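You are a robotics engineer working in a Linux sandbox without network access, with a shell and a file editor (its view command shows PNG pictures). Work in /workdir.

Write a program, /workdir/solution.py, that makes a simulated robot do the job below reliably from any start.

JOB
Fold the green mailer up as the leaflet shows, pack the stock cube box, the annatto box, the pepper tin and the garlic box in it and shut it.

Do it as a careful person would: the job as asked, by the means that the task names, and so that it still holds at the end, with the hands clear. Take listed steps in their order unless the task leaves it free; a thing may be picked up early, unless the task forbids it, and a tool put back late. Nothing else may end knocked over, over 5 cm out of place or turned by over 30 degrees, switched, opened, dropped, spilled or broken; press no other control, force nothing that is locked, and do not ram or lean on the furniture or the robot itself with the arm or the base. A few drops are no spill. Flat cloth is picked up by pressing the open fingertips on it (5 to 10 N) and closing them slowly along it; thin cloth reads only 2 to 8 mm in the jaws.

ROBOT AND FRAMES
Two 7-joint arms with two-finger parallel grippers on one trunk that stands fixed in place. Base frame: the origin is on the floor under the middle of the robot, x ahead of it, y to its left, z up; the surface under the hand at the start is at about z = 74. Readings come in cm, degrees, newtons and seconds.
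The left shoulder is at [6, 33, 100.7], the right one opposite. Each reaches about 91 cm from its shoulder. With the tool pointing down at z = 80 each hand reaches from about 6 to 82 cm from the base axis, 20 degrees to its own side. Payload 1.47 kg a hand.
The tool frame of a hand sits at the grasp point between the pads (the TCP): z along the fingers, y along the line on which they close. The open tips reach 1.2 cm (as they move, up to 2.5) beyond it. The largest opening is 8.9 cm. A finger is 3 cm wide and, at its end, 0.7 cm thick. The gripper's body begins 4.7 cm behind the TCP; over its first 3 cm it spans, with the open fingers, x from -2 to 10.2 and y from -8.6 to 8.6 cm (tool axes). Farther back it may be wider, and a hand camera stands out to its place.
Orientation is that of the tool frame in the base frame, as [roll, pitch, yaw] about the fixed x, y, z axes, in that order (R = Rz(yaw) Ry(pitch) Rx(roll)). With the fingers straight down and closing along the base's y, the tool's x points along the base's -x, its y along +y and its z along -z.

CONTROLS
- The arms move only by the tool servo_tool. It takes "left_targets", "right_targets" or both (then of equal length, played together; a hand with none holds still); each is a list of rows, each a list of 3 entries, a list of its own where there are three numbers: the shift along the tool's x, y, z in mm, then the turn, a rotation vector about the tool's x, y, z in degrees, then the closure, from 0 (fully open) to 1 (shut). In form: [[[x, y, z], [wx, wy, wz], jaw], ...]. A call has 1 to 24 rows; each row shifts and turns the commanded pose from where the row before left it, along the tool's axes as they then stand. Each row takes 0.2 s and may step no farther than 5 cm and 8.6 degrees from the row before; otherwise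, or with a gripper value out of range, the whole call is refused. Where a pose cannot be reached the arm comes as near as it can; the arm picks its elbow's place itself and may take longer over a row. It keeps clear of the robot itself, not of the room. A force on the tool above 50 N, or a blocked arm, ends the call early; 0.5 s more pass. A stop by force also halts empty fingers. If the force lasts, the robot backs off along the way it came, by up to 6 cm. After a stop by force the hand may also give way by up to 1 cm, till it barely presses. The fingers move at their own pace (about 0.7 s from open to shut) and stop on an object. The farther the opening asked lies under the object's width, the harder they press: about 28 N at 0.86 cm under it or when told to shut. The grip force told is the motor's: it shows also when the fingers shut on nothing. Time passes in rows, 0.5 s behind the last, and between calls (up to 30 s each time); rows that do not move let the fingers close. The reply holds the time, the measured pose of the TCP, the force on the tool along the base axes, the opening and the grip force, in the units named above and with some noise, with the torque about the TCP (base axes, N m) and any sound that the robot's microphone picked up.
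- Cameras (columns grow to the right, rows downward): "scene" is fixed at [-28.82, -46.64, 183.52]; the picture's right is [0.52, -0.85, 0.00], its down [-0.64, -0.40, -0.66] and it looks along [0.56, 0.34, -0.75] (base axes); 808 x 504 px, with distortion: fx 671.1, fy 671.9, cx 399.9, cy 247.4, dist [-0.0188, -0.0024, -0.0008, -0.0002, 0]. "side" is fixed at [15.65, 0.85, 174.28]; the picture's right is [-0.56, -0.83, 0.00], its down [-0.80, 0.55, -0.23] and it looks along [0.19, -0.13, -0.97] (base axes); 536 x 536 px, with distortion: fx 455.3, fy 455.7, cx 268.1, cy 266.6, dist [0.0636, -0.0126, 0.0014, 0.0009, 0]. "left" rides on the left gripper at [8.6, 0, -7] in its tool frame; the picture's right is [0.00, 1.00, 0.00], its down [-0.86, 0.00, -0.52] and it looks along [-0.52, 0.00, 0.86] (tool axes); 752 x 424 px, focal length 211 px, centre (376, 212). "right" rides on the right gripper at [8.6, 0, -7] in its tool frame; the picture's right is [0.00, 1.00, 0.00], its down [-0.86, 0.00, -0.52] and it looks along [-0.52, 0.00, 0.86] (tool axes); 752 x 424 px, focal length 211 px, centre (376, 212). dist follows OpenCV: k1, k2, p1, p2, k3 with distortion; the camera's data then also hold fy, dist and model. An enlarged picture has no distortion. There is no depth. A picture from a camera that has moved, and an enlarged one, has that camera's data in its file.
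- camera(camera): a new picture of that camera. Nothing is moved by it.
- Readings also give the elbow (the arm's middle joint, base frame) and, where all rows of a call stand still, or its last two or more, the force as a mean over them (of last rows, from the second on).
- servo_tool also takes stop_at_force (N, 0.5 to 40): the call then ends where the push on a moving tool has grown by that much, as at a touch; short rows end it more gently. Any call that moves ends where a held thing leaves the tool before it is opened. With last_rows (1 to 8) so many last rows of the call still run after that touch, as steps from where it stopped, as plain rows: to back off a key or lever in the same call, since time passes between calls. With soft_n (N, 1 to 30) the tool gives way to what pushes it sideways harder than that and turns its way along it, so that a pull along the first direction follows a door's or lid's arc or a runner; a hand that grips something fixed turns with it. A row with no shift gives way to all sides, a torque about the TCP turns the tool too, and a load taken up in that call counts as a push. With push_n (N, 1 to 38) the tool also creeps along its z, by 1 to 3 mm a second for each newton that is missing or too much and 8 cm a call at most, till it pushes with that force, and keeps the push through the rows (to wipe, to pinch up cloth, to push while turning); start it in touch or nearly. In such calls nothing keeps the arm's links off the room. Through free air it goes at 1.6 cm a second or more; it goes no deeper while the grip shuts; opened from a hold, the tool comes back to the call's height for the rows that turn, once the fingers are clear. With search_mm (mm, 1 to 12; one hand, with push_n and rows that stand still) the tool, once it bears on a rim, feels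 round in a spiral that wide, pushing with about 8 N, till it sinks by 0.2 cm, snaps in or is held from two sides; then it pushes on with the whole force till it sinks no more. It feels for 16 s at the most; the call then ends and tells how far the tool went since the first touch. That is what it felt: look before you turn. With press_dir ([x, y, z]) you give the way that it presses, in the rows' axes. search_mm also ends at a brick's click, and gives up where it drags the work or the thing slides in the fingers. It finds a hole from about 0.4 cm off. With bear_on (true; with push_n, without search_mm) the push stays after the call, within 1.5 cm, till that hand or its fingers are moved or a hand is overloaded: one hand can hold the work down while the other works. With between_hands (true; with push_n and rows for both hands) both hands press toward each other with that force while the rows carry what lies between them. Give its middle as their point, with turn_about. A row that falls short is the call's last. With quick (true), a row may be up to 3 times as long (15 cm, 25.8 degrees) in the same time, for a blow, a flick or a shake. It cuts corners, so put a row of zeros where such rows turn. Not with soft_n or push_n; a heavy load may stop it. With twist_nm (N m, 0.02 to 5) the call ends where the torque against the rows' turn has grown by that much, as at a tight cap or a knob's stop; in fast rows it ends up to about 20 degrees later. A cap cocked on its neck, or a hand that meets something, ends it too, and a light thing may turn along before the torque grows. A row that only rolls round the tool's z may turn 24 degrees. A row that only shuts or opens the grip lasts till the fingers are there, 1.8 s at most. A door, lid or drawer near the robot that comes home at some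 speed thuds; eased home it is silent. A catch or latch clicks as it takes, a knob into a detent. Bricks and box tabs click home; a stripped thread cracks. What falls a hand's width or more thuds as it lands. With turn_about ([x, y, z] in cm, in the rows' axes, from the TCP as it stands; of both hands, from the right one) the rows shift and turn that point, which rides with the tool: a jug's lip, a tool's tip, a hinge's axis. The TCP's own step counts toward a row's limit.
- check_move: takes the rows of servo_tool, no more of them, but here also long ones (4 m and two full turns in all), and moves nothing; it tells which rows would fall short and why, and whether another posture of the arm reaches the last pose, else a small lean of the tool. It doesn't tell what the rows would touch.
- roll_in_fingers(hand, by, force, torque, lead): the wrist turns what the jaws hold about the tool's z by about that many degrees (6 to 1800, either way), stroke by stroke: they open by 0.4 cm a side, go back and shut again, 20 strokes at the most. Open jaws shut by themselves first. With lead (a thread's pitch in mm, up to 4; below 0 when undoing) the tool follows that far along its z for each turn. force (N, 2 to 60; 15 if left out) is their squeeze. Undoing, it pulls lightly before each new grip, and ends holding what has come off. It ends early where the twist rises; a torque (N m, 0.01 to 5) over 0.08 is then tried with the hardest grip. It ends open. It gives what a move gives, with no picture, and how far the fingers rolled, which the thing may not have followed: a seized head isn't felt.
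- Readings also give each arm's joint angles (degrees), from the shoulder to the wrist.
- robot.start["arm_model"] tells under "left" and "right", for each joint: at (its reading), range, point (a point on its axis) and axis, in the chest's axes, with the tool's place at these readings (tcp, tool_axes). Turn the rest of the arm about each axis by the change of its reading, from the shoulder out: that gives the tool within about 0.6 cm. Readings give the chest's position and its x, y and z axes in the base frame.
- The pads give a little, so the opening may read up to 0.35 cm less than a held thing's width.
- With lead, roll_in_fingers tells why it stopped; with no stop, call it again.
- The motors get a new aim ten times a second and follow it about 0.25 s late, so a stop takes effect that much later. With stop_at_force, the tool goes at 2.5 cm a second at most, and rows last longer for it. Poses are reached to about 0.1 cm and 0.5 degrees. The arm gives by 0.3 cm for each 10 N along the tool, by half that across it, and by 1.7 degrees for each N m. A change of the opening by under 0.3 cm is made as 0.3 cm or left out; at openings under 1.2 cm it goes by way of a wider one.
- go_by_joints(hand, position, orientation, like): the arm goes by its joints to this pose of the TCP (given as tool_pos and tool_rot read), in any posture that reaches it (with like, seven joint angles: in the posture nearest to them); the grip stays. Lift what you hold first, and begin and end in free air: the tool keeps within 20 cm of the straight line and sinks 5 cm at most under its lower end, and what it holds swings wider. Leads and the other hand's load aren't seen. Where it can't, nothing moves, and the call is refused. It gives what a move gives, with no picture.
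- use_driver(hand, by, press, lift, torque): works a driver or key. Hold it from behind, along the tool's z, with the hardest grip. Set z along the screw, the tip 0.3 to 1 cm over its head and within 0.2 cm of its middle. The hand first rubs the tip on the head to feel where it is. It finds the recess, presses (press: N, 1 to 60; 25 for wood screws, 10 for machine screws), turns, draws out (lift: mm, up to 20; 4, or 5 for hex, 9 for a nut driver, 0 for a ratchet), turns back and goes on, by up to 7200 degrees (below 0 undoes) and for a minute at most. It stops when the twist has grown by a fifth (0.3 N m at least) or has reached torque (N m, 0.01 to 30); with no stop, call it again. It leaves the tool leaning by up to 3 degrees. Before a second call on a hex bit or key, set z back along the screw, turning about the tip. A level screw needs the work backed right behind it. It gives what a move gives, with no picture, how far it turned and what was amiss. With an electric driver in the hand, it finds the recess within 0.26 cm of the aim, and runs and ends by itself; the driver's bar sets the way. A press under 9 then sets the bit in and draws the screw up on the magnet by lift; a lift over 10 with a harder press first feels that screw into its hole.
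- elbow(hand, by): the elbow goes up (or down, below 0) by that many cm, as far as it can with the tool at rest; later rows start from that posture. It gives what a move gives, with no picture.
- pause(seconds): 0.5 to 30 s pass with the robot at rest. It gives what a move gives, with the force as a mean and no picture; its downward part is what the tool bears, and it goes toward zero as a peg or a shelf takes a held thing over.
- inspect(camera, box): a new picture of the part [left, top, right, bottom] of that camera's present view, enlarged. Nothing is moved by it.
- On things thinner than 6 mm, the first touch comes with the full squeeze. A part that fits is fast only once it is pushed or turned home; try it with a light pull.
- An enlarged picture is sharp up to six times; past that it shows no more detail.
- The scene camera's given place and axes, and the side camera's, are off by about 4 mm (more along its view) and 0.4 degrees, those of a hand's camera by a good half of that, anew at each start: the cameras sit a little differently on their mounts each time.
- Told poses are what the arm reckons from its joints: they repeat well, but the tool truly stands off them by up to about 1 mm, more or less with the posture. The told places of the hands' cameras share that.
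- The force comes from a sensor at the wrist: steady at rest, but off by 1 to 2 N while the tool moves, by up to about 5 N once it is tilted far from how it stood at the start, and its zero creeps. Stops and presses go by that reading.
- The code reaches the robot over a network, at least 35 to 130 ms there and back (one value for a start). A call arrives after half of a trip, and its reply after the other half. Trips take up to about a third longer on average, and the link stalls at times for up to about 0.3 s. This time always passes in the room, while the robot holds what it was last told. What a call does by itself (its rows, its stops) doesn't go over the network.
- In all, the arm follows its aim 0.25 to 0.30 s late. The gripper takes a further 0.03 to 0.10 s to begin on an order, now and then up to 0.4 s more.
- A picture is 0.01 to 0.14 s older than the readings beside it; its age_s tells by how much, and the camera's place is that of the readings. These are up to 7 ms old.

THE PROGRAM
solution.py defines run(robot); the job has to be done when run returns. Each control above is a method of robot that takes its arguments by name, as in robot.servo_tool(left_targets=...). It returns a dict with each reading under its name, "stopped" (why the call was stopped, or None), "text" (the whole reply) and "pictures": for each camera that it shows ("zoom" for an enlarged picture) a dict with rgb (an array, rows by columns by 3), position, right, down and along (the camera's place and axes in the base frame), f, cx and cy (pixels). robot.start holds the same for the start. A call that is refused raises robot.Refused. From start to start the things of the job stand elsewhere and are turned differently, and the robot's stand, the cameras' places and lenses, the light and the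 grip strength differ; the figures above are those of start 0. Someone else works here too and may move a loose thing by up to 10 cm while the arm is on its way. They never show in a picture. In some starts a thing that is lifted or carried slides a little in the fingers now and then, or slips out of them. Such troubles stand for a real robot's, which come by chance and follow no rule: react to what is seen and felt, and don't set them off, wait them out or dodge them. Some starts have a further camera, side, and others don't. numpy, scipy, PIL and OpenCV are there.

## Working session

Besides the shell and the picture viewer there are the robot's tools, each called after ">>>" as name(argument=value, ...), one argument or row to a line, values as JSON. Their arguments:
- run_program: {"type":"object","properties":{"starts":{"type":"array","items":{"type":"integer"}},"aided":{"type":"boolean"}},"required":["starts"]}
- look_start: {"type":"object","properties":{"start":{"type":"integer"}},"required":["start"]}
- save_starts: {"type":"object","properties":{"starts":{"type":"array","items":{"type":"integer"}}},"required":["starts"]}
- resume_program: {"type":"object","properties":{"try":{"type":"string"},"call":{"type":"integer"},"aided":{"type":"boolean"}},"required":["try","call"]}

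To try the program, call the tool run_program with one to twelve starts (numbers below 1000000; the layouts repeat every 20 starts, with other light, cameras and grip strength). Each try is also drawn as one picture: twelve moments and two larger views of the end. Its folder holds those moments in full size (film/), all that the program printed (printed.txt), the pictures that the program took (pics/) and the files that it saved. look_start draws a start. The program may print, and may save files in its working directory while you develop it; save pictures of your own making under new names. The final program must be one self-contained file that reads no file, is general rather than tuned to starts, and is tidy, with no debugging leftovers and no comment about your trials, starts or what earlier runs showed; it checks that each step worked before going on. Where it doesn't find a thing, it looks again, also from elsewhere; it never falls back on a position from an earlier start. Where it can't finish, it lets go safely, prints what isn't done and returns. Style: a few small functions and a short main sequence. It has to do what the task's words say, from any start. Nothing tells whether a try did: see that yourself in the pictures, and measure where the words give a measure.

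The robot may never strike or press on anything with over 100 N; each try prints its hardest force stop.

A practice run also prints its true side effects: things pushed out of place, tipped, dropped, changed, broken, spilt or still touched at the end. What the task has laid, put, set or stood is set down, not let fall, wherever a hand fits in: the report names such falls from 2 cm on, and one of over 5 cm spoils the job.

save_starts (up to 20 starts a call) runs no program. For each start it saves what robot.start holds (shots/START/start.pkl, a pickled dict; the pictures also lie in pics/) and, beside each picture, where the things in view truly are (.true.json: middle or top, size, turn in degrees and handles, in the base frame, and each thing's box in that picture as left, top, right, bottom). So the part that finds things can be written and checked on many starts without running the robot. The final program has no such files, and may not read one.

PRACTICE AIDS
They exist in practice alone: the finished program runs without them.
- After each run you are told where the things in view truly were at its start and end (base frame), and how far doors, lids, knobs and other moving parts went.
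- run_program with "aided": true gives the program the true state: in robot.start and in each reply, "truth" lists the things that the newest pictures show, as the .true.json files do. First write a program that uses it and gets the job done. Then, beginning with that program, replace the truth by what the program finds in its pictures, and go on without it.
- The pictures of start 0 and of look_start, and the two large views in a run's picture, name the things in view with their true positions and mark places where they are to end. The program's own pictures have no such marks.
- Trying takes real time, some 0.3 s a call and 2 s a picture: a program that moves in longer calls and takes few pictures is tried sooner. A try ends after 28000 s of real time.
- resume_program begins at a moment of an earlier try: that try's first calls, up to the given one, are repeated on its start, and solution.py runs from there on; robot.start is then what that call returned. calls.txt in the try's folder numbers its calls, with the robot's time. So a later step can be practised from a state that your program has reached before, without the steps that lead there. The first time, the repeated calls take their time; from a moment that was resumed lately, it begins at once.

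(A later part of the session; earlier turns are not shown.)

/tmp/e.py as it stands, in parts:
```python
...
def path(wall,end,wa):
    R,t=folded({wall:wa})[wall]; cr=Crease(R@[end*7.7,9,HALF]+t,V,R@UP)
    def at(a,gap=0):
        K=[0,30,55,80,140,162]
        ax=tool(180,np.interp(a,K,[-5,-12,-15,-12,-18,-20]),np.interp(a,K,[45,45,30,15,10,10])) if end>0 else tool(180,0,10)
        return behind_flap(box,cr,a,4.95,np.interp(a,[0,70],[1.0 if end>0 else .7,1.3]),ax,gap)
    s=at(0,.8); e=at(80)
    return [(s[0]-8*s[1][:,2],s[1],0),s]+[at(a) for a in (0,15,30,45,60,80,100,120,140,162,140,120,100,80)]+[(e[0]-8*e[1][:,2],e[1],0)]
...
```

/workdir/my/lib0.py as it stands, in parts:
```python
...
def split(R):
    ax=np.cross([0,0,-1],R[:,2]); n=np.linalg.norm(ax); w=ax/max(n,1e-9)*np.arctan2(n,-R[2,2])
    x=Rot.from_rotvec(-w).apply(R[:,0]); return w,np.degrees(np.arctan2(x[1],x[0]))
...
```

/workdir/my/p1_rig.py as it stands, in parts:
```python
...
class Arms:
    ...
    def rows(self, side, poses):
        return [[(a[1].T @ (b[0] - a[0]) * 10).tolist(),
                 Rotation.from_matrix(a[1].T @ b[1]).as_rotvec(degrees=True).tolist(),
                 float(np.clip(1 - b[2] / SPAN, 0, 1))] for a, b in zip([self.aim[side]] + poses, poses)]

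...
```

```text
truly, at the start (base frame, cm): green mailer middle [29.2, 11.3, 74.1], turned -83.0 degrees; stock cube box middle [41.2, -21.5, 75.8], turned 167.0 degrees; green mailer inside top [29.6, 11.3, 74.3], turned -83.0 degrees; annatto box middle [40.1, -28.4, 75.8], turned 160.0 degrees; pepper tin middle [37.4, -34.9, 75.8], turned 166.0 degrees; garlic box middle [36.3, -41.9, 75.8], turned 162.0 degrees; seasoning board middle [38.6, -32.4, 75.6], turned 164.0 degrees; green mailer right lid wing middle [46.8, 3.1, 74.1], turned to 0.0 degrees (shut 90.0, open 0.0); green mailer right back ear middle [38.7, 1.0, 74.1], turned to 0.0 degrees (shut 90.0, open 0.0); green mailer lid middle [45.5, 13.3, 74.1], turned to -0.0 degrees (shut 90.0, open 0.0); green mailer back wall middle [37.4, 12.3, 74.1], turned to -0.0 degrees (shut 90.0, open 0.0); green mailer tuck flap middle [53.2, 14.3, 74.1], turned to -0.0 degrees (shut 90.0, open 0.0); green mailer right outer wall middle [30.7, -0.9, 74.1], turned to -0.0 degrees (shut 90.0, open 0.0); green mailer right wall top middle [31.1, -4.1, 74.1], turned to 0.0 degrees (shut 90.0, open 0.0); green mailer right inner wall middle [31.5, -7.2, 74.1], turned to 0.0 degrees (shut 90.0, open 0.0); mailer leaflet middle [75.1, 7.2, 87.3], turned -99.0 degrees
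truly, at the end (base frame, cm): green mailer middle [31.5, 11.3, 74.1], turned -82.0 degrees; stock cube box middle [31.5, 14.1, 75.1], turned -172.0 degrees; green mailer inside top [31.9, 11.4, 74.3], turned -82.0 degrees; annatto box middle [32.3, 8.2, 75.1], turned -172.0 degrees; green mailer left wall top middle [30.2, 20.2, 80.0], turned to 81.9 degrees (shut 90.0, open 0.0); green mailer left lid wing middle [30.3, 19.3, 77.8], turned to 93.9 degrees (shut 90.0, open 0.0); green mailer left outer wall middle [30.2, 20.6, 77.1], turned to 89.6 degrees (shut 90.0, open 0.0); green mailer left inner wall middle [30.3, 19.9, 77.2], turned to 97.4 degrees (shut 90.0, open 0.0); green mailer left back ear middle [33.1, 20.6, 76.9], turned to 89.5 degrees (shut 90.0, open 0.0); green mailer right wall top middle [32.7, 2.4, 80.0], turned to 84.3 degrees (shut 90.0, open 0.0); green mailer left front ear middle [27.2, 19.8, 77.0], turned to 89.5 degrees (shut 90.0, open 0.0); green mailer right front ear middle [29.7, 2.0, 77.0], turned to 89.5 degrees (shut 90.0, open 0.0); green mailer lid middle [31.5, 11.3, 79.9], turned to 89.6 degrees (shut 90.0, open 0.0); green mailer right lid wing middle [32.6, 3.3, 77.7], turned to 93.3 degrees (shut 90.0, open 0.0); green mailer right outer wall middle [32.8, 2.0, 77.1], turned to 89.5 degrees (shut 90.0, open 0.0); green mailer right inner wall middle [32.7, 2.8, 77.2], turned to 95.0 degrees (shut 90.0, open 0.0)
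truly, parts that move: green mailer right lid wing turns from 90 (shut) to 0 (open) degrees: 0 at the start, 0 to 157.3 on the way, 93.3 at the end; green mailer right back ear turns from 90 (shut) to 0 (open) degrees: 0 at the start, -20.8 to 150.6 on the way, 89.5 at the end; green mailer lid turns from 90 (shut) to 0 (open) degrees: -0 at the start, -6.3 to 89.6 on the way, 89.6 at the end; green mailer back wall turns from 90 (shut) to 0 (open) degrees: -0 at the start, -0.1 to 145.2 on the way, 91.3 at the end; green mailer tuck flap turns from 90 (shut) to 0 (open) degrees: -0 at the start, -0 to 123.1 on the way, 90 at the end; green mailer right outer wall turns from 90 (shut) to 0 (open) degrees: -0 at the start, -0 to 90.4 on the way, 89.5 at the end; green mailer right wall top turns from 90 (shut) to 0 (open) degrees: 0 at the start, -0.4 to 98.3 on the way, 84.3 at the end; green mailer right inner wall turns from 90 (shut) to 0 (open) degrees: 0 at the start, 0 to 109 on the way, 95 at the end
Trying again: stopped in row 3 (right hand): the held thing left the tool; the commanded pose is now the measured one
The mailer is folded, packed and shut.

start 129: the program ran to its end; ended at 1423 s after 670 calls; force stops 0; side effects: none; picture: runs/075_start129/film.png
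truly, at the start (base frame, cm): green mailer middle [40.1, 22.7, 74.1], turned -109.0 degrees; stock cube box middle [46.4, -3.9, 75.8], turned -132.0 degrees; green mailer inside top [40.5, 22.6, 74.3], turned -109.0 degrees; annatto box middle [51.9, -8.2, 75.8], turned -139.0 degrees; pepper tin middle [56.4, -13.7, 75.8], turned -133.0 degrees; garlic box middle [61.9, -18.0, 75.8], turned -137.0 degrees; seasoning board middle [54.6, -11.4, 75.6], turned -135.0 degrees; green mailer back wall middle [48.0, 20.0, 74.1], turned to -0.0 degrees (shut 90.0, open 0.0); green mailer left outer wall middle [44.1, 34.3, 74.1], turned to -0.0 degrees (shut 90.0, open 0.0); green mailer left back ear middle [51.5, 30.9, 74.1], turned to 0.0 degrees (shut 90.0, open 0.0); green mailer left wall top middle [45.1, 37.4, 74.1], turned to 0.0 degrees (shut 90.0, open 0.0); green mailer front wall middle [32.3, 25.4, 74.1], turned to -0.0 degrees (shut 90.0, open 0.0); green mailer left front ear middle [36.0, 36.1, 74.1], turned to -0.0 degrees (shut 90.0, open 0.0); green mailer left inner wall middle [46.1, 40.4, 74.1], turned to 0.0 degrees (shut 90.0, open 0.0); green mailer lid middle [55.7, 17.4, 74.1], turned to -0.0 degrees (shut 90.0, open 0.0); green mailer left lid wing middle [59.1, 27.2, 74.1], turned to 0.0 degrees (shut 90.0, open 0.0)
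truly, at the end (base frame, cm): green mailer middle [38.9, 24.3, 74.1], turned -67.0 degrees; stock cube box middle [37.2, 27.1, 75.1], turned 23.0 degrees; green mailer inside top [39.3, 24.5, 74.3], turned -67.0 degrees; annatto box middle [39.4, 21.4, 75.1], turned 23.0 degrees; pepper tin middle [39.9, 21.7, 76.8], turned -157.0 degrees; garlic box middle [37.6, 27.3, 76.8], turned -157.0 degrees; green mailer left wall top middle [35.4, 32.6, 80.0], turned to 80.6 degrees (shut 90.0, open 0.0); green mailer right wall top middle [42.4, 16.0, 80.0], turned to 81.4 degrees (shut 90.0, open 0.0); green mailer left lid wing middle [35.8, 31.7, 77.8], turned to 95.3 degrees (shut 90.0, open 0.0); green mailer left outer wall middle [35.3, 32.9, 77.1], turned to 89.6 degrees (shut 90.0, open 0.0); green mailer left inner wall middle [35.5, 32.3, 77.2], turned to 98.6 degrees (shut 90.0, open 0.0); green mailer left front ear middle [32.6, 31.4, 77.0], turned to 89.5 degrees (shut 90.0, open 0.0); green mailer left back ear middle [38.1, 33.8, 76.9], turned to 89.5 degrees (shut 90.0, open 0.0); green mailer right front ear middle [39.6, 14.8, 77.0], turned to 89.5 degrees (shut 90.0, open 0.0); green mailer right lid wing middle [42.0, 16.9, 77.8], turned to 93.4 degrees (shut 90.0, open 0.0); green mailer right outer wall middle [42.5, 15.7, 77.1], turned to 89.6 degrees (shut 90.0, open 0.0)
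truly, parts that move: green mailer back wall turns from 90 (shut) to 0 (open) degrees: -0 at the start, -0.1 to 145.8 on the way, 91.3 at the end; green mailer left outer wall turns from 90 (shut) to 0 (open) degrees: -0 at the start, -0.1 to 90.4 on the way, 89.6 at the end; green mailer left back ear turns from 90 (shut) to 0 (open) degrees: 0 at the start, -22.2 to 154.3 on the way, 89.5 at the end; green mailer left wall top turns from 90 (shut) to 0 (open) degrees: 0 at the start, 0 to 89.4 on the way, 80.6 at the end; green mailer front wall turns from 90 (shut) to 0 (open) degrees: -0 at the start, -0 to 139.9 on the way, 89.1 at the end; green mailer left front ear turns from 90 (shut) to 0 (open) degrees: -0 at the start, -7.3 to 150.8 on the way, 89.5 at the end; green mailer left inner wall turns from 90 (shut) to 0 (open) degrees: 0 at the start, 0 to 110.2 on the way, 98.6 at the end; green mailer lid turns from 90 (shut) to 0 (open) degrees: -0 at the start, -7.6 to 89 on the way, 89 at the end
The mailer is folded, packed and shut.
```

```bash
cd /workdir; cp solution.py my/final_075.py; for d in runs/075_*; do echo "$d: $(cat $d/printed.txt | cut -c1-110 | tr '\n' '|')"; done; md5sum solution.py
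```

```text
runs/075_start120: The mailer is folded, packed and shut.|
runs/075_start121: The mailer is folded, packed and shut.|
runs/075_start122: The mailer is folded, packed and shut.|
runs/075_start123: Trying again: the annatto box is not where it was|The mailer is folded, packed and shut.|
runs/075_start124: Trying again: the annatto box does not sit in the hand|Trying again: the annatto box is not where it was|The mailer is folded, packed and shut.|
runs/075_start125: Trying again: the garlic box does not sit in the hand|Trying again: the garlic box is not where it was|The mailer is folded, packed and shut.|
runs/075_start126: The mailer is folded, packed and shut.|
runs/075_start127: Trying again: stopped in row 14 (right hand): the held thing left the tool; the commanded pose is now the meas|Trying again: stopped in row 4 (right hand): the held thing left the tool; the commanded pose is now the measu|The mailer is folded, packed and shut.|
runs/075_start128: Trying again: stopped in row 3 (right hand): the held thing left the tool; the commanded pose is now the measu|The mailer is folded, packed and shut.|
runs/075_start129: The mailer is folded, packed and shut.|
102ebaf38244d2ffa09da842acdcbfe7  solution.py
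```

```bash
cd /workdir; cat > /tmp/mont2.py <<'E'
import sys,glob,os
from PIL import Image, ImageDraw
out=sys.argv[1]; rows=[]
for d in sys.argv[2:]:
    L=sorted(glob.glob(d+'/pics/*_left.png'),key=lambda p:int(os.path.basename(p).split('_')[0]))
    pick=L[-5:-29:-2][::-1]
    for p in pick:
        im=Image.open(p).crop((316,180,456,320)).resize((260,260),Image.BICUBIC); ImageDraw.Draw(im).text((4,4),d[-3:]+' '+os.path.basename(p),fill='yellow'); rows.append(im)
W=6; M=Image.new('RGB',(260*W,260*((len(rows)+W-1)//W)))
for i,im in enumerate(rows): M.paste(im,(260*(i%W),260*(i//W)))
M.save(out)
E
python /tmp/mont2.py /tmp/m2.png runs/075_start127 runs/075_start128
```

```text
(no output)
```

View /tmp/m2.png

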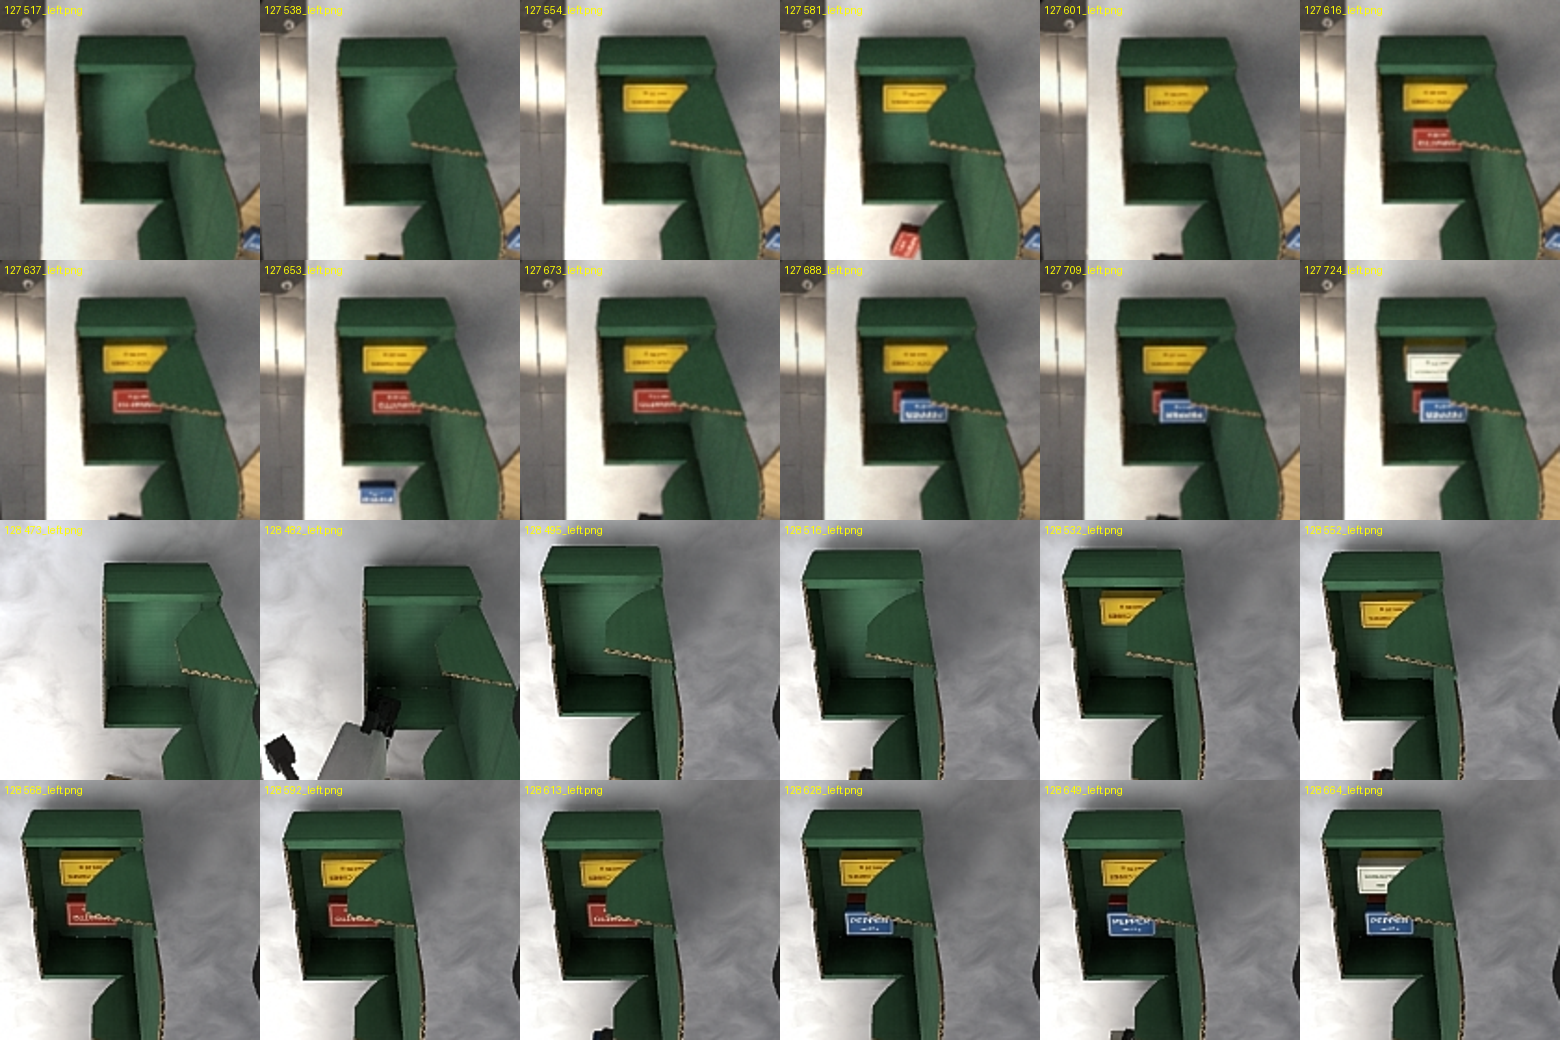

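View /workdir/runs/075_start128/film.png

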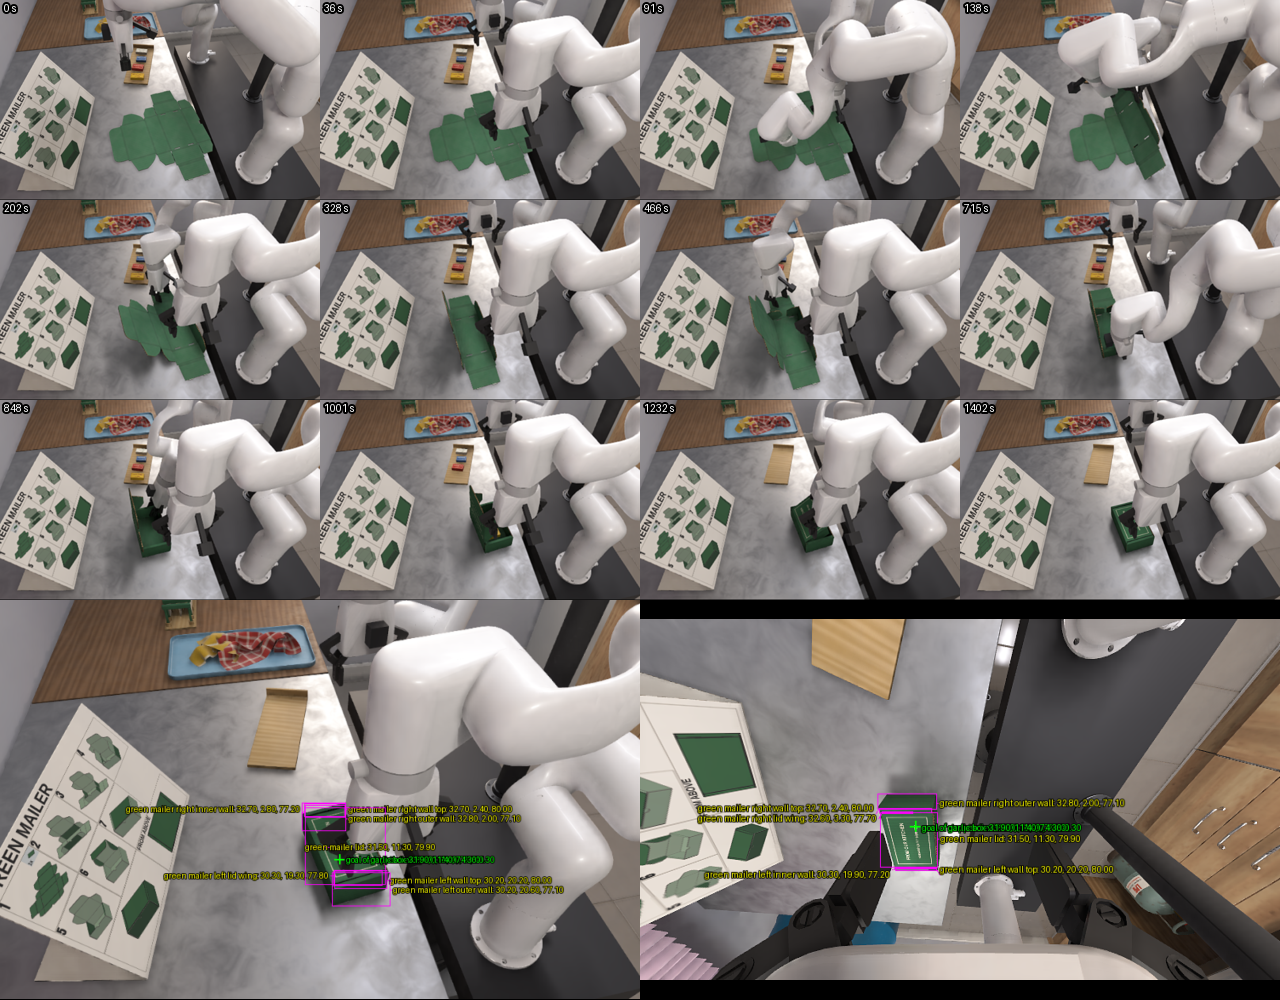

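>>> run_program(
  starts=[130,131,132,133,134,135,136,137,138,139],
)

```text
start 130: the program ran to its end; ended at 1488 s after 732 calls; force stops 0; side effects: none; picture: runs/076_start130/film.png
truly, at the start (base frame, cm): green mailer middle [42.3, 17.2, 74.1], turned -73.0 degrees; stock cube box middle [68.7, -8.8, 75.8], turned 99.0 degrees; green mailer inside top [42.7, 17.3, 74.3], turned -73.0 degrees; annatto box middle [61.8, -10.3, 75.8], turned 92.0 degrees; pepper tin middle [54.8, -10.2, 75.8], turned 98.0 degrees; garlic box middle [47.9, -11.7, 75.8], turned 94.0 degrees; seasoning board middle [57.6, -10.3, 75.6], turned 96.0 degrees; green mailer back wall middle [50.3, 19.5, 74.1], turned to -0.0 degrees (shut 90.0, open 0.0); green mailer front wall middle [34.4, 14.8, 74.1], turned to 0.0 degrees (shut 90.0, open 0.0); green mailer right outer wall middle [45.8, 5.4, 74.1], turned to -0.0 degrees (shut 90.0, open 0.0); green mailer right inner wall middle [47.6, -0.7, 74.1], turned to 0.0 degrees (shut 90.0, open 0.0); green mailer right back ear middle [53.4, 8.6, 74.1], turned to 0.0 degrees (shut 90.0, open 0.0); green mailer right front ear middle [37.7, 3.9, 74.1], turned to -0.0 degrees (shut 90.0, open 0.0); green mailer right wall top middle [46.7, 2.3, 74.1], turned to 0.0 degrees (shut 90.0, open 0.0); green mailer left outer wall middle [38.8, 28.9, 74.1], turned to -0.0 degrees (shut 90.0, open 0.0); green mailer left back ear middle [46.9, 30.4, 74.1], turned to 0.0 degrees (shut 90.0, open 0.0)
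truly, at the end (base frame, cm): green mailer middle [44.0, 23.0, 74.1], turned -73.0 degrees; stock cube box middle [43.0, 25.7, 75.1], turned -163.0 degrees; annatto box middle [45.5, 20.2, 75.1], turned 17.0 degrees; pepper tin middle [45.2, 20.1, 76.8], turned -163.0 degrees; garlic box middle [43.4, 25.9, 76.8], turned -163.0 degrees; green mailer left wall top middle [41.4, 31.6, 80.0], turned to 85.6 degrees (shut 90.0, open 0.0); green mailer right wall top middle [46.7, 14.4, 80.0], turned to 81.8 degrees (shut 90.0, open 0.0); green mailer left front ear middle [38.4, 30.7, 77.0], turned to 89.5 degrees (shut 90.0, open 0.0); green mailer left lid wing middle [41.6, 30.7, 77.8], turned to 94.1 degrees (shut 90.0, open 0.0); green mailer left outer wall middle [41.3, 31.9, 77.1], turned to 89.5 degrees (shut 90.0, open 0.0); green mailer left inner wall middle [41.5, 31.3, 77.2], turned to 93.7 degrees (shut 90.0, open 0.0); green mailer right front ear middle [43.8, 13.5, 77.0], turned to 89.5 degrees (shut 90.0, open 0.0); green mailer left back ear middle [44.2, 32.5, 76.9], turned to 89.5 degrees (shut 90.0, open 0.0); green mailer right lid wing middle [46.4, 15.3, 77.8], turned to 92.4 degrees (shut 90.0, open 0.0); green mailer right outer wall middle [46.8, 14.1, 77.1], turned to 89.6 degrees (shut 90.0, open 0.0); green mailer right inner wall middle [46.6, 14.8, 77.2], turned to 97.5 degrees (shut 90.0, open 0.0)
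truly, parts that move: green mailer back wall turns from 90 (shut) to 0 (open) degrees: -0 at the start, -0.1 to 146 on the way, 91.3 at the end; green mailer front wall turns from 90 (shut) to 0 (open) degrees: 0 at the start, 0 to 139.8 on the way, 89.1 at the end; green mailer right outer wall turns from 90 (shut) to 0 (open) degrees: -0 at the start, -0 to 90.4 on the way, 89.6 at the end; green mailer right inner wall turns from 90 (shut) to 0 (open) degrees: 0 at the start, 0 to 109.7 on the way, 97.5 at the end; green mailer right back ear turns from 90 (shut) to 0 (open) degrees: 0 at the start, -22.8 to 150.4 on the way, 89.5 at the end; green mailer right front ear turns from 90 (shut) to 0 (open) degrees: -0 at the start, -6.9 to 153.8 on the way, 89.5 at the end; green mailer right wall top turns from 90 (shut) to 0 (open) degrees: 0 at the start, -0.4 to 99.2 on the way, 81.8 at the end; green mailer left outer wall turns from 90 (shut) to 0 (open) degrees: -0 at the start, -0.1 to 90.5 on the way, 89.5 at the end
Trying again: stopped in row 7 (right hand): the held thing left the tool; the commanded pose is now the measured one
Trying again: the stock cube box is not where it was
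Trying again: the annatto box does not sit in the hand
Trying again: the annatto box is not where it was
The mailer is folded, packed and shut.

start 131: the program ran to its end; ended at 1406 s after 640 calls; force stops 0; side effects: none; picture: runs/076_start131/film.png
truly, at the start (base frame, cm): green mailer middle [44.8, 21.9, 74.1], turned -111.0 degrees; stock cube box middle [55.4, -18.9, 75.8], turned 102.0 degrees; green mailer inside top [45.2, 21.8, 74.3], turned -111.0 degrees; annatto box middle [48.7, -20.8, 75.8], turned 95.0 degrees; pepper tin middle [41.6, -21.2, 75.8], turned 101.0 degrees; garlic box middle [34.9, -23.1, 75.8], turned 97.0 degrees; seasoning board middle [44.5, -21.1, 75.6], turned 99.0 degrees; green mailer right wall top middle [39.3, 7.4, 74.1], turned to 0.0 degrees (shut 90.0, open 0.0); green mailer right outer wall middle [40.4, 10.5, 74.1], turned to -0.0 degrees (shut 90.0, open 0.0); green mailer right inner wall middle [38.2, 4.5, 74.1], turned to 0.0 degrees (shut 90.0, open 0.0); green mailer right front ear middle [33.1, 14.2, 74.1], turned to -0.0 degrees (shut 90.0, open 0.0); green mailer right back ear middle [48.4, 8.4, 74.1], turned to 0.0 degrees (shut 90.0, open 0.0); green mailer front wall middle [37.1, 24.9, 74.1], turned to 0.0 degrees (shut 90.0, open 0.0); green mailer back wall middle [52.6, 19.0, 74.1], turned to -0.0 degrees (shut 90.0, open 0.0); green mailer right lid wing middle [56.5, 6.4, 74.1], turned to 0.0 degrees (shut 90.0, open 0.0); green mailer lid middle [60.2, 16.1, 74.1], turned to -0.0 degrees (shut 90.0, open 0.0)
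truly, at the end (base frame, cm): green mailer middle [43.5, 20.9, 74.1], turned -73.0 degrees; stock cube box middle [42.5, 23.5, 75.1], turned -162.0 degrees; green mailer inside top [43.9, 21.0, 74.3], turned -73.0 degrees; annatto box middle [44.7, 17.8, 75.1], turned -162.0 degrees; pepper tin middle [44.7, 18.0, 76.8], turned -163.0 degrees; garlic box middle [42.7, 23.7, 76.8], turned -163.0 degrees; green mailer left wall top middle [40.9, 29.5, 80.0], turned to 79.6 degrees (shut 90.0, open 0.0); green mailer right wall top middle [46.1, 12.3, 80.0], turned to 87.1 degrees (shut 90.0, open 0.0); green mailer left front ear middle [37.9, 28.6, 77.0], turned to 89.5 degrees (shut 90.0, open 0.0); green mailer left outer wall middle [40.8, 29.8, 77.1], turned to 89.6 degrees (shut 90.0, open 0.0); green mailer left lid wing middle [41.2, 28.6, 77.7], turned to 94.5 degrees (shut 90.0, open 0.0); green mailer left inner wall middle [41.0, 29.2, 77.2], turned to 99.6 degrees (shut 90.0, open 0.0); green mailer right front ear middle [43.2, 11.4, 77.0], turned to 89.5 degrees (shut 90.0, open 0.0); green mailer left back ear middle [43.7, 30.4, 76.9], turned to 89.5 degrees (shut 90.0, open 0.0); green mailer right lid wing middle [45.9, 13.1, 77.7], turned to 92.1 degrees (shut 90.0, open 0.0); green mailer right outer wall middle [46.2, 11.9, 77.1], turned to 89.5 degrees (shut 90.0, open 0.0)
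truly, parts that move: green mailer right wall top turns from 90 (shut) to 0 (open) degrees: 0 at the start, -0.4 to 99.2 on the way, 87.1 at the end; green mailer right outer wall turns from 90 (shut) to 0 (open) degrees: -0 at the start, -0 to 90.4 on the way, 89.5 at the end; green mailer right inner wall turns from 90 (shut) to 0 (open) degrees: 0 at the start, 0 to 108.9 on the way, 92.2 at the end; green mailer right front ear turns from 90 (shut) to 0 (open) degrees: -0 at the start, -6.9 to 153.8 on the way, 89.5 at the end; green mailer right back ear turns from 90 (shut) to 0 (open) degrees: 0 at the start, -20.8 to 151.2 on the way, 89.5 at the end; green mailer front wall turns from 90 (shut) to 0 (open) degrees: 0 at the start, 0 to 139.8 on the way, 89.1 at the end; green mailer back wall turns from 90 (shut) to 0 (open) degrees: -0 at the start, -0.1 to 145.2 on the way, 91.3 at the end; green mailer right lid wing turns from 90 (shut) to 0 (open) degrees: 0 at the start, 0 to 155.2 on the way, 92.1 at the end
The mailer is folded, packed and shut.

start 132: the program ran to its end; ended at 1422 s after 678 calls; force stops 0; side effects: none; picture: runs/076_start132/film.png
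truly, at the start (base frame, cm): green mailer middle [33.1, 4.7, 74.1], turned -98.0 degrees; stock cube box middle [42.6, -21.6, 75.8], turned -90.0 degrees; green mailer inside top [33.5, 4.7, 74.3], turned -98.0 degrees; annatto box middle [49.7, -21.1, 75.8], turned -97.0 degrees; pepper tin middle [56.6, -22.3, 75.8], turned -91.0 degrees; garlic box middle [63.6, -21.8, 75.8], turned -95.0 degrees; green mailer left back ear middle [42.9, 14.8, 74.1], turned to 0.0 degrees (shut 90.0, open 0.0); green mailer left lid wing middle [51.0, 12.5, 74.1], turned to 0.0 degrees (shut 90.0, open 0.0); green mailer back wall middle [41.3, 3.5, 74.1], turned to -0.0 degrees (shut 90.0, open 0.0); green mailer lid middle [49.4, 2.3, 74.1], turned to -0.0 degrees (shut 90.0, open 0.0); green mailer left outer wall middle [34.9, 16.9, 74.1], turned to -0.0 degrees (shut 90.0, open 0.0); green mailer left wall top middle [35.4, 20.1, 74.1], turned to 0.0 degrees (shut 90.0, open 0.0); seasoning board middle [53.8, -21.7, 75.6], turned -93.0 degrees; green mailer left inner wall middle [35.9, 23.2, 74.1], turned to 0.0 degrees (shut 90.0, open 0.0); green mailer tuck flap middle [57.1, 1.2, 74.1], turned to -0.0 degrees (shut 90.0, open 0.0); green mailer right inner wall middle [30.4, -13.7, 74.1], turned to 0.0 degrees (shut 90.0, open 0.0)
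truly, at the end (base frame, cm): green mailer middle [34.8, 13.6, 74.1], turned -78.0 degrees; stock cube box middle [34.5, 16.5, 75.1], turned 12.0 degrees; green mailer inside top [35.2, 13.7, 74.3], turned -78.0 degrees; annatto box middle [35.5, 10.6, 75.1], turned 12.0 degrees; pepper tin middle [36.0, 10.6, 76.8], turned -168.0 degrees; garlic box middle [34.7, 16.5, 76.8], turned -169.0 degrees; green mailer left wall top middle [32.9, 22.4, 80.0], turned to 78.7 degrees (shut 90.0, open 0.0); green mailer left lid wing middle [33.1, 21.5, 77.8], turned to 94.1 degrees (shut 90.0, open 0.0); green mailer left outer wall middle [32.9, 22.7, 77.1], turned to 89.6 degrees (shut 90.0, open 0.0); green mailer left inner wall middle [33.0, 22.1, 77.2], turned to 100.5 degrees (shut 90.0, open 0.0); green mailer right wall top middle [36.6, 4.8, 80.0], turned to 85.1 degrees (shut 90.0, open 0.0); green mailer left back ear middle [35.9, 23.0, 76.9], turned to 89.5 degrees (shut 90.0, open 0.0); green mailer left front ear middle [29.9, 21.8, 77.0], turned to 89.5 degrees (shut 90.0, open 0.0); green mailer right front ear middle [33.6, 4.1, 77.0], turned to 89.5 degrees (shut 90.0, open 0.0); green mailer right lid wing middle [36.4, 5.7, 77.8], turned to 94.3 degrees (shut 90.0, open 0.0); green mailer lid middle [34.8, 13.6, 79.9], turned to 89.3 degrees (shut 90.0, open 0.0)
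truly, parts that move: green mailer left back ear turns from 90 (shut) to 0 (open) degrees: 0 at the start, -8.1 to 153.5 on the way, 89.5 at the end; green mailer left lid wing turns from 90 (shut) to 0 (open) degrees: 0 at the start, 0 to 158.8 on the way, 94.1 at the end; green mailer back wall turns from 90 (shut) to 0 (open) degrees: -0 at the start, -0.1 to 144.9 on the way, 91.3 at the end; green mailer lid turns from 90 (shut) to 0 (open) degrees: -0 at the start, -6.9 to 89.3 on the way, 89.3 at the end; green mailer left outer wall turns from 90 (shut) to 0 (open) degrees: -0 at the start, -0 to 90.6 on the way, 89.6 at the end; green mailer left wall top turns from 90 (shut) to 0 (open) degrees: 0 at the start, 0 to 87.1 on the way, 78.7 at the end; green mailer left inner wall turns from 90 (shut) to 0 (open) degrees: 0 at the start, 0 to 111.3 on the way, 100.5 at the end; green mailer tuck flap turns from 90 (shut) to 0 (open) degrees: -0 at the start, -0 to 124.8 on the way, 90.3 at the end
The mailer is folded, packed and shut.

start 133: the program ran to its end; ended at 1550 s after 791 calls; force stops 4, the hardest at 57 N; side effects: none; picture: runs/076_start133/film.png
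truly, at the start (base frame, cm): green mailer middle [40.0, 17.2, 74.1], turned -57.0 degrees; stock cube box middle [37.3, -14.8, 75.8], turned -102.0 degrees; green mailer inside top [40.3, 17.4, 74.3], turned -57.0 degrees; annatto box middle [44.3, -15.9, 75.8], turned -109.0 degrees; pepper tin middle [50.8, -18.5, 75.8], turned -103.0 degrees; garlic box middle [57.8, -19.6, 75.8], turned -107.0 degrees; seasoning board middle [48.2, -17.4, 75.6], turned -105.0 degrees; green mailer right outer wall middle [46.7, 7.0, 74.1], turned to -0.0 degrees (shut 90.0, open 0.0); green mailer right back ear middle [53.0, 12.2, 74.1], turned to 0.0 degrees (shut 90.0, open 0.0); green mailer right wall top middle [48.5, 4.3, 74.1], turned to 0.0 degrees (shut 90.0, open 0.0); green mailer back wall middle [47.0, 21.8, 74.1], turned to -0.0 degrees (shut 90.0, open 0.0); green mailer right front ear middle [39.4, 3.3, 74.1], turned to -0.0 degrees (shut 90.0, open 0.0); green mailer front wall middle [33.1, 12.7, 74.1], turned to 0.0 degrees (shut 90.0, open 0.0); green mailer right inner wall middle [50.2, 1.6, 74.1], turned to 0.0 degrees (shut 90.0, open 0.0); green mailer right lid wing middle [59.5, 17.6, 74.1], turned to 0.0 degrees (shut 90.0, open 0.0); green mailer lid middle [53.8, 26.2, 74.1], turned to -0.0 degrees (shut 90.0, open 0.0)
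truly, at the end (base frame, cm): green mailer middle [35.5, 22.5, 74.2], turned -58.0 degrees; stock cube box middle [34.1, 24.2, 75.1], turned 33.0 degrees; green mailer inside top [35.9, 22.7, 74.3], turned -58.0 degrees; annatto box middle [37.5, 19.1, 75.1], turned 32.0 degrees; pepper tin middle [35.1, 18.4, 76.8], turned 32.0 degrees; garlic box middle [32.3, 23.9, 76.8], turned 34.0 degrees; green mailer left lid wing middle [32.8, 30.8, 84.7], turned to 84.0 degrees (shut 90.0, open 0.0); green mailer tuck flap middle [37.5, 23.8, 92.6], turned to 1.3 degrees (shut 90.0, open 0.0); green mailer right lid wing middle [42.0, 16.3, 84.7], turned to 75.2 degrees (shut 90.0, open 0.0); green mailer left wall top middle [30.7, 30.2, 80.0], turned to 82.7 degrees (shut 90.0, open 0.0); green mailer lid middle [39.0, 24.7, 85.1], turned to 11.8 degrees (shut 90.0, open 0.0); green mailer left back ear middle [33.2, 31.7, 76.9], turned to 89.5 degrees (shut 90.0, open 0.0); green mailer right wall top middle [40.4, 14.9, 79.9], turned to 95.0 degrees (shut 90.0, open 0.0); green mailer left outer wall middle [30.5, 30.4, 77.1], turned to 89.6 degrees (shut 90.0, open 0.0); green mailer left inner wall middle [30.9, 29.8, 77.2], turned to 96.6 degrees (shut 90.0, open 0.0); green mailer left front ear middle [28.2, 28.5, 76.9], turned to 89.5 degrees (shut 90.0, open 0.0)
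truly, parts that move: green mailer right outer wall turns from 90 (shut) to 0 (open) degrees: -0 at the start, -0 to 90.4 on the way, 89.6 at the end; green mailer right back ear turns from 90 (shut) to 0 (open) degrees: 0 at the start, -20.3 to 152 on the way, 89.5 at the end; green mailer right wall top turns from 90 (shut) to 0 (open) degrees: 0 at the start, -0.4 to 99.3 on the way, 95 at the end; green mailer back wall turns from 90 (shut) to 0 (open) degrees: -0 at the start, -0.1 to 145 on the way, 91 at the end; green mailer right front ear turns from 90 (shut) to 0 (open) degrees: -0 at the start, -7.4 to 153.8 on the way, 89.5 at the end; green mailer front wall turns from 90 (shut) to 0 (open) degrees: 0 at the start, 0 to 140 on the way, 89.7 at the end; green mailer right inner wall turns from 90 (shut) to 0 (open) degrees: 0 at the start, 0 to 108.8 on the way, 85 at the end; green mailer right lid wing turns from 90 (shut) to 0 (open) degrees: 0 at the start, 0 to 156.2 on the way, 75.2 at the end
Trying again: stopped in row 6 (right hand): the held thing left the tool; the commanded pose is now the measured one
Trying again: the pepper tin is not where it was
Trying again: stopped in row 6 (right hand): the force on the tool passed its limit at 54 N (the readings are from after the stop); the commanded pose is now the measured one
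Trying again: stopped in row 22 (right hand): the force on the tool passed its limit at 57 N (the readings are from after the stop); the commanded pose is now the measured one
Trying again: stopped in row 22 (right hand): the force on the tool passed its limit at 56 N (the readings are from after the stop); the commanded pose is now the measured one
Trying again: stopped in row 22 (right hand): the force on the tool passed its limit at 55 N (the readings are from after the stop); the commanded pose is now the measured one
Stopped: the step 'lower lid' did not work. Not done: shut lid.

start 134: the program ran to its end; ended at 1470 s after 728 calls; force stops 1, the hardest at 54 N; side effects: none; picture: runs/076_start134/film.png
truly, at the start (base frame, cm): green mailer middle [31.1, 28.2, 74.1], turned -87.0 degrees; stock cube box middle [60.0, -3.4, 75.8], turned 100.0 degrees; green mailer inside top [31.5, 28.2, 74.3], turned -87.0 degrees; annatto box middle [53.1, -5.0, 75.8], turned 93.0 degrees; pepper tin middle [46.1, -5.1, 75.8], turned 99.0 degrees; garlic box middle [39.2, -6.8, 75.8], turned 95.0 degrees; green mailer lid middle [47.6, 29.1, 74.1], turned to -0.0 degrees (shut 90.0, open 0.0); green mailer left lid wing middle [47.1, 39.4, 74.1], turned to 0.0 degrees (shut 90.0, open 0.0); green mailer tuck flap middle [55.3, 29.5, 74.1], turned to -0.0 degrees (shut 90.0, open 0.0); green mailer back wall middle [39.4, 28.6, 74.1], turned to -0.0 degrees (shut 90.0, open 0.0); green mailer left back ear middle [38.7, 40.0, 74.1], turned to 0.0 degrees (shut 90.0, open 0.0); seasoning board middle [48.9, -5.2, 75.6], turned 97.0 degrees; green mailer right lid wing middle [48.2, 18.7, 74.1], turned to 0.0 degrees (shut 90.0, open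 0.0); green mailer right back ear middle [39.9, 17.3, 74.1], turned to 0.0 degrees (shut 90.0, open 0.0); mailer leaflet middle [75.3, 30.8, 87.3], turned -100.0 degrees; green mailer right inner wall middle [32.1, 9.5, 74.1], turned to 0.0 degrees (shut 90.0, open 0.0)
truly, at the end (base frame, cm): green mailer middle [33.6, 27.2, 74.1], turned -64.0 degrees; stock cube box middle [32.6, 29.8, 75.1], turned 26.0 degrees; green mailer inside top [34.0, 27.4, 74.3], turned -64.0 degrees; annatto box middle [34.8, 24.2, 75.1], turned 27.0 degrees; pepper tin middle [35.4, 24.6, 76.8], turned -153.0 degrees; garlic box middle [32.4, 29.7, 76.8], turned -154.0 degrees; green mailer left wall top middle [29.6, 35.3, 80.0], turned to 88.1 degrees (shut 90.0, open 0.0); green mailer right wall top middle [37.6, 19.1, 80.0], turned to 83.0 degrees (shut 90.0, open 0.0); green mailer left outer wall middle [29.4, 35.6, 77.1], turned to 89.5 degrees (shut 90.0, open 0.0); green mailer left lid wing middle [30.0, 34.4, 77.8], turned to 94.5 degrees (shut 90.0, open 0.0); green mailer left back ear middle [32.3, 36.6, 76.9], turned to 89.5 degrees (shut 90.0, open 0.0); green mailer left inner wall middle [29.8, 34.9, 77.1], turned to 91.2 degrees (shut 90.0, open 0.0); green mailer right front ear middle [34.9, 17.8, 77.0], turned to 89.5 degrees (shut 90.0, open 0.0); green mailer left front ear middle [26.8, 33.9, 77.0], turned to 89.5 degrees (shut 90.0, open 0.0); green mailer right lid wing middle [37.2, 19.9, 77.8], turned to 92.4 degrees (shut 90.0, open 0.0); green mailer right outer wall middle [37.8, 18.8, 77.1], turned to 89.6 degrees (shut 90.0, open 0.0)
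truly, parts that move: green mailer lid turns from 90 (shut) to 0 (open) degrees: -0 at the start, -6.6 to 89.4 on the way, 89.4 at the end; green mailer left lid wing turns from 90 (shut) to 0 (open) degrees: 0 at the start, 0 to 159.5 on the way, 94.5 at the end; green mailer tuck flap turns from 90 (shut) to 0 (open) degrees: -0 at the start, -0 to 122.3 on the way, 90.2 at the end; green mailer back wall turns from 90 (shut) to 0 (open) degrees: -0 at the start, -0.1 to 146.1 on the way, 91.3 at the end; green mailer left back ear turns from 90 (shut) to 0 (open) degrees: 0 at the start, -10 to 156.2 on the way, 89.5 at the end; green mailer right lid wing turns from 90 (shut) to 0 (open) degrees: 0 at the start, 0 to 155.8 on the way, 92.4 at the end; green mailer right back ear turns from 90 (shut) to 0 (open) degrees: 0 at the start, -23 to 151.3 on the way, 89.5 at the end; green mailer right inner wall turns from 90 (shut) to 0 (open) degrees: 0 at the start, 0 to 108.8 on the way, 96.2 at the end
Trying again: stopped in row 4 (left hand): the force on the tool passed its limit at 54 N (the readings are from after the stop); the commanded pose is now the measured one
Trying again: the annatto box does not sit in the hand
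Trying again: the annatto box is not where it was
The mailer is folded, packed and shut.

start 135: the program ran to its end; ended at 1442 s after 682 calls; force stops 0; side effects: none; picture: runs/076_start135/film.png
truly, at the start (base frame, cm): green mailer middle [37.4, 13.9, 74.1], turned -102.0 degrees; stock cube box middle [43.6, -12.7, 75.8], turned -90.0 degrees; green mailer inside top [37.8, 13.8, 74.3], turned -102.0 degrees; annatto box middle [50.6, -12.3, 75.8], turned -97.0 degrees; pepper tin middle [57.5, -13.5, 75.8], turned -91.0 degrees; garlic box middle [64.6, -13.0, 75.8], turned -95.0 degrees; green mailer left back ear middle [47.8, 23.3, 74.1], turned to 0.0 degrees (shut 90.0, open 0.0); green mailer left lid wing middle [55.7, 20.6, 74.1], turned to 0.0 degrees (shut 90.0, open 0.0); green mailer left outer wall middle [40.0, 25.9, 74.1], turned to -0.0 degrees (shut 90.0, open 0.0); green mailer back wall middle [45.6, 12.2, 74.1], turned to -0.0 degrees (shut 90.0, open 0.0); green mailer left wall top middle [40.6, 29.1, 74.1], turned to 0.0 degrees (shut 90.0, open 0.0); green mailer lid middle [53.5, 10.5, 74.1], turned to -0.0 degrees (shut 90.0, open 0.0); green mailer left inner wall middle [41.3, 32.2, 74.1], turned to 0.0 degrees (shut 90.0, open 0.0); green mailer left front ear middle [31.8, 26.7, 74.1], turned to -0.0 degrees (shut 90.0, open 0.0); green mailer tuck flap middle [61.1, 8.9, 74.1], turned to -0.0 degrees (shut 90.0, open 0.0); green mailer front wall middle [29.3, 15.6, 74.1], turned to 0.0 degrees (shut 90.0, open 0.0)
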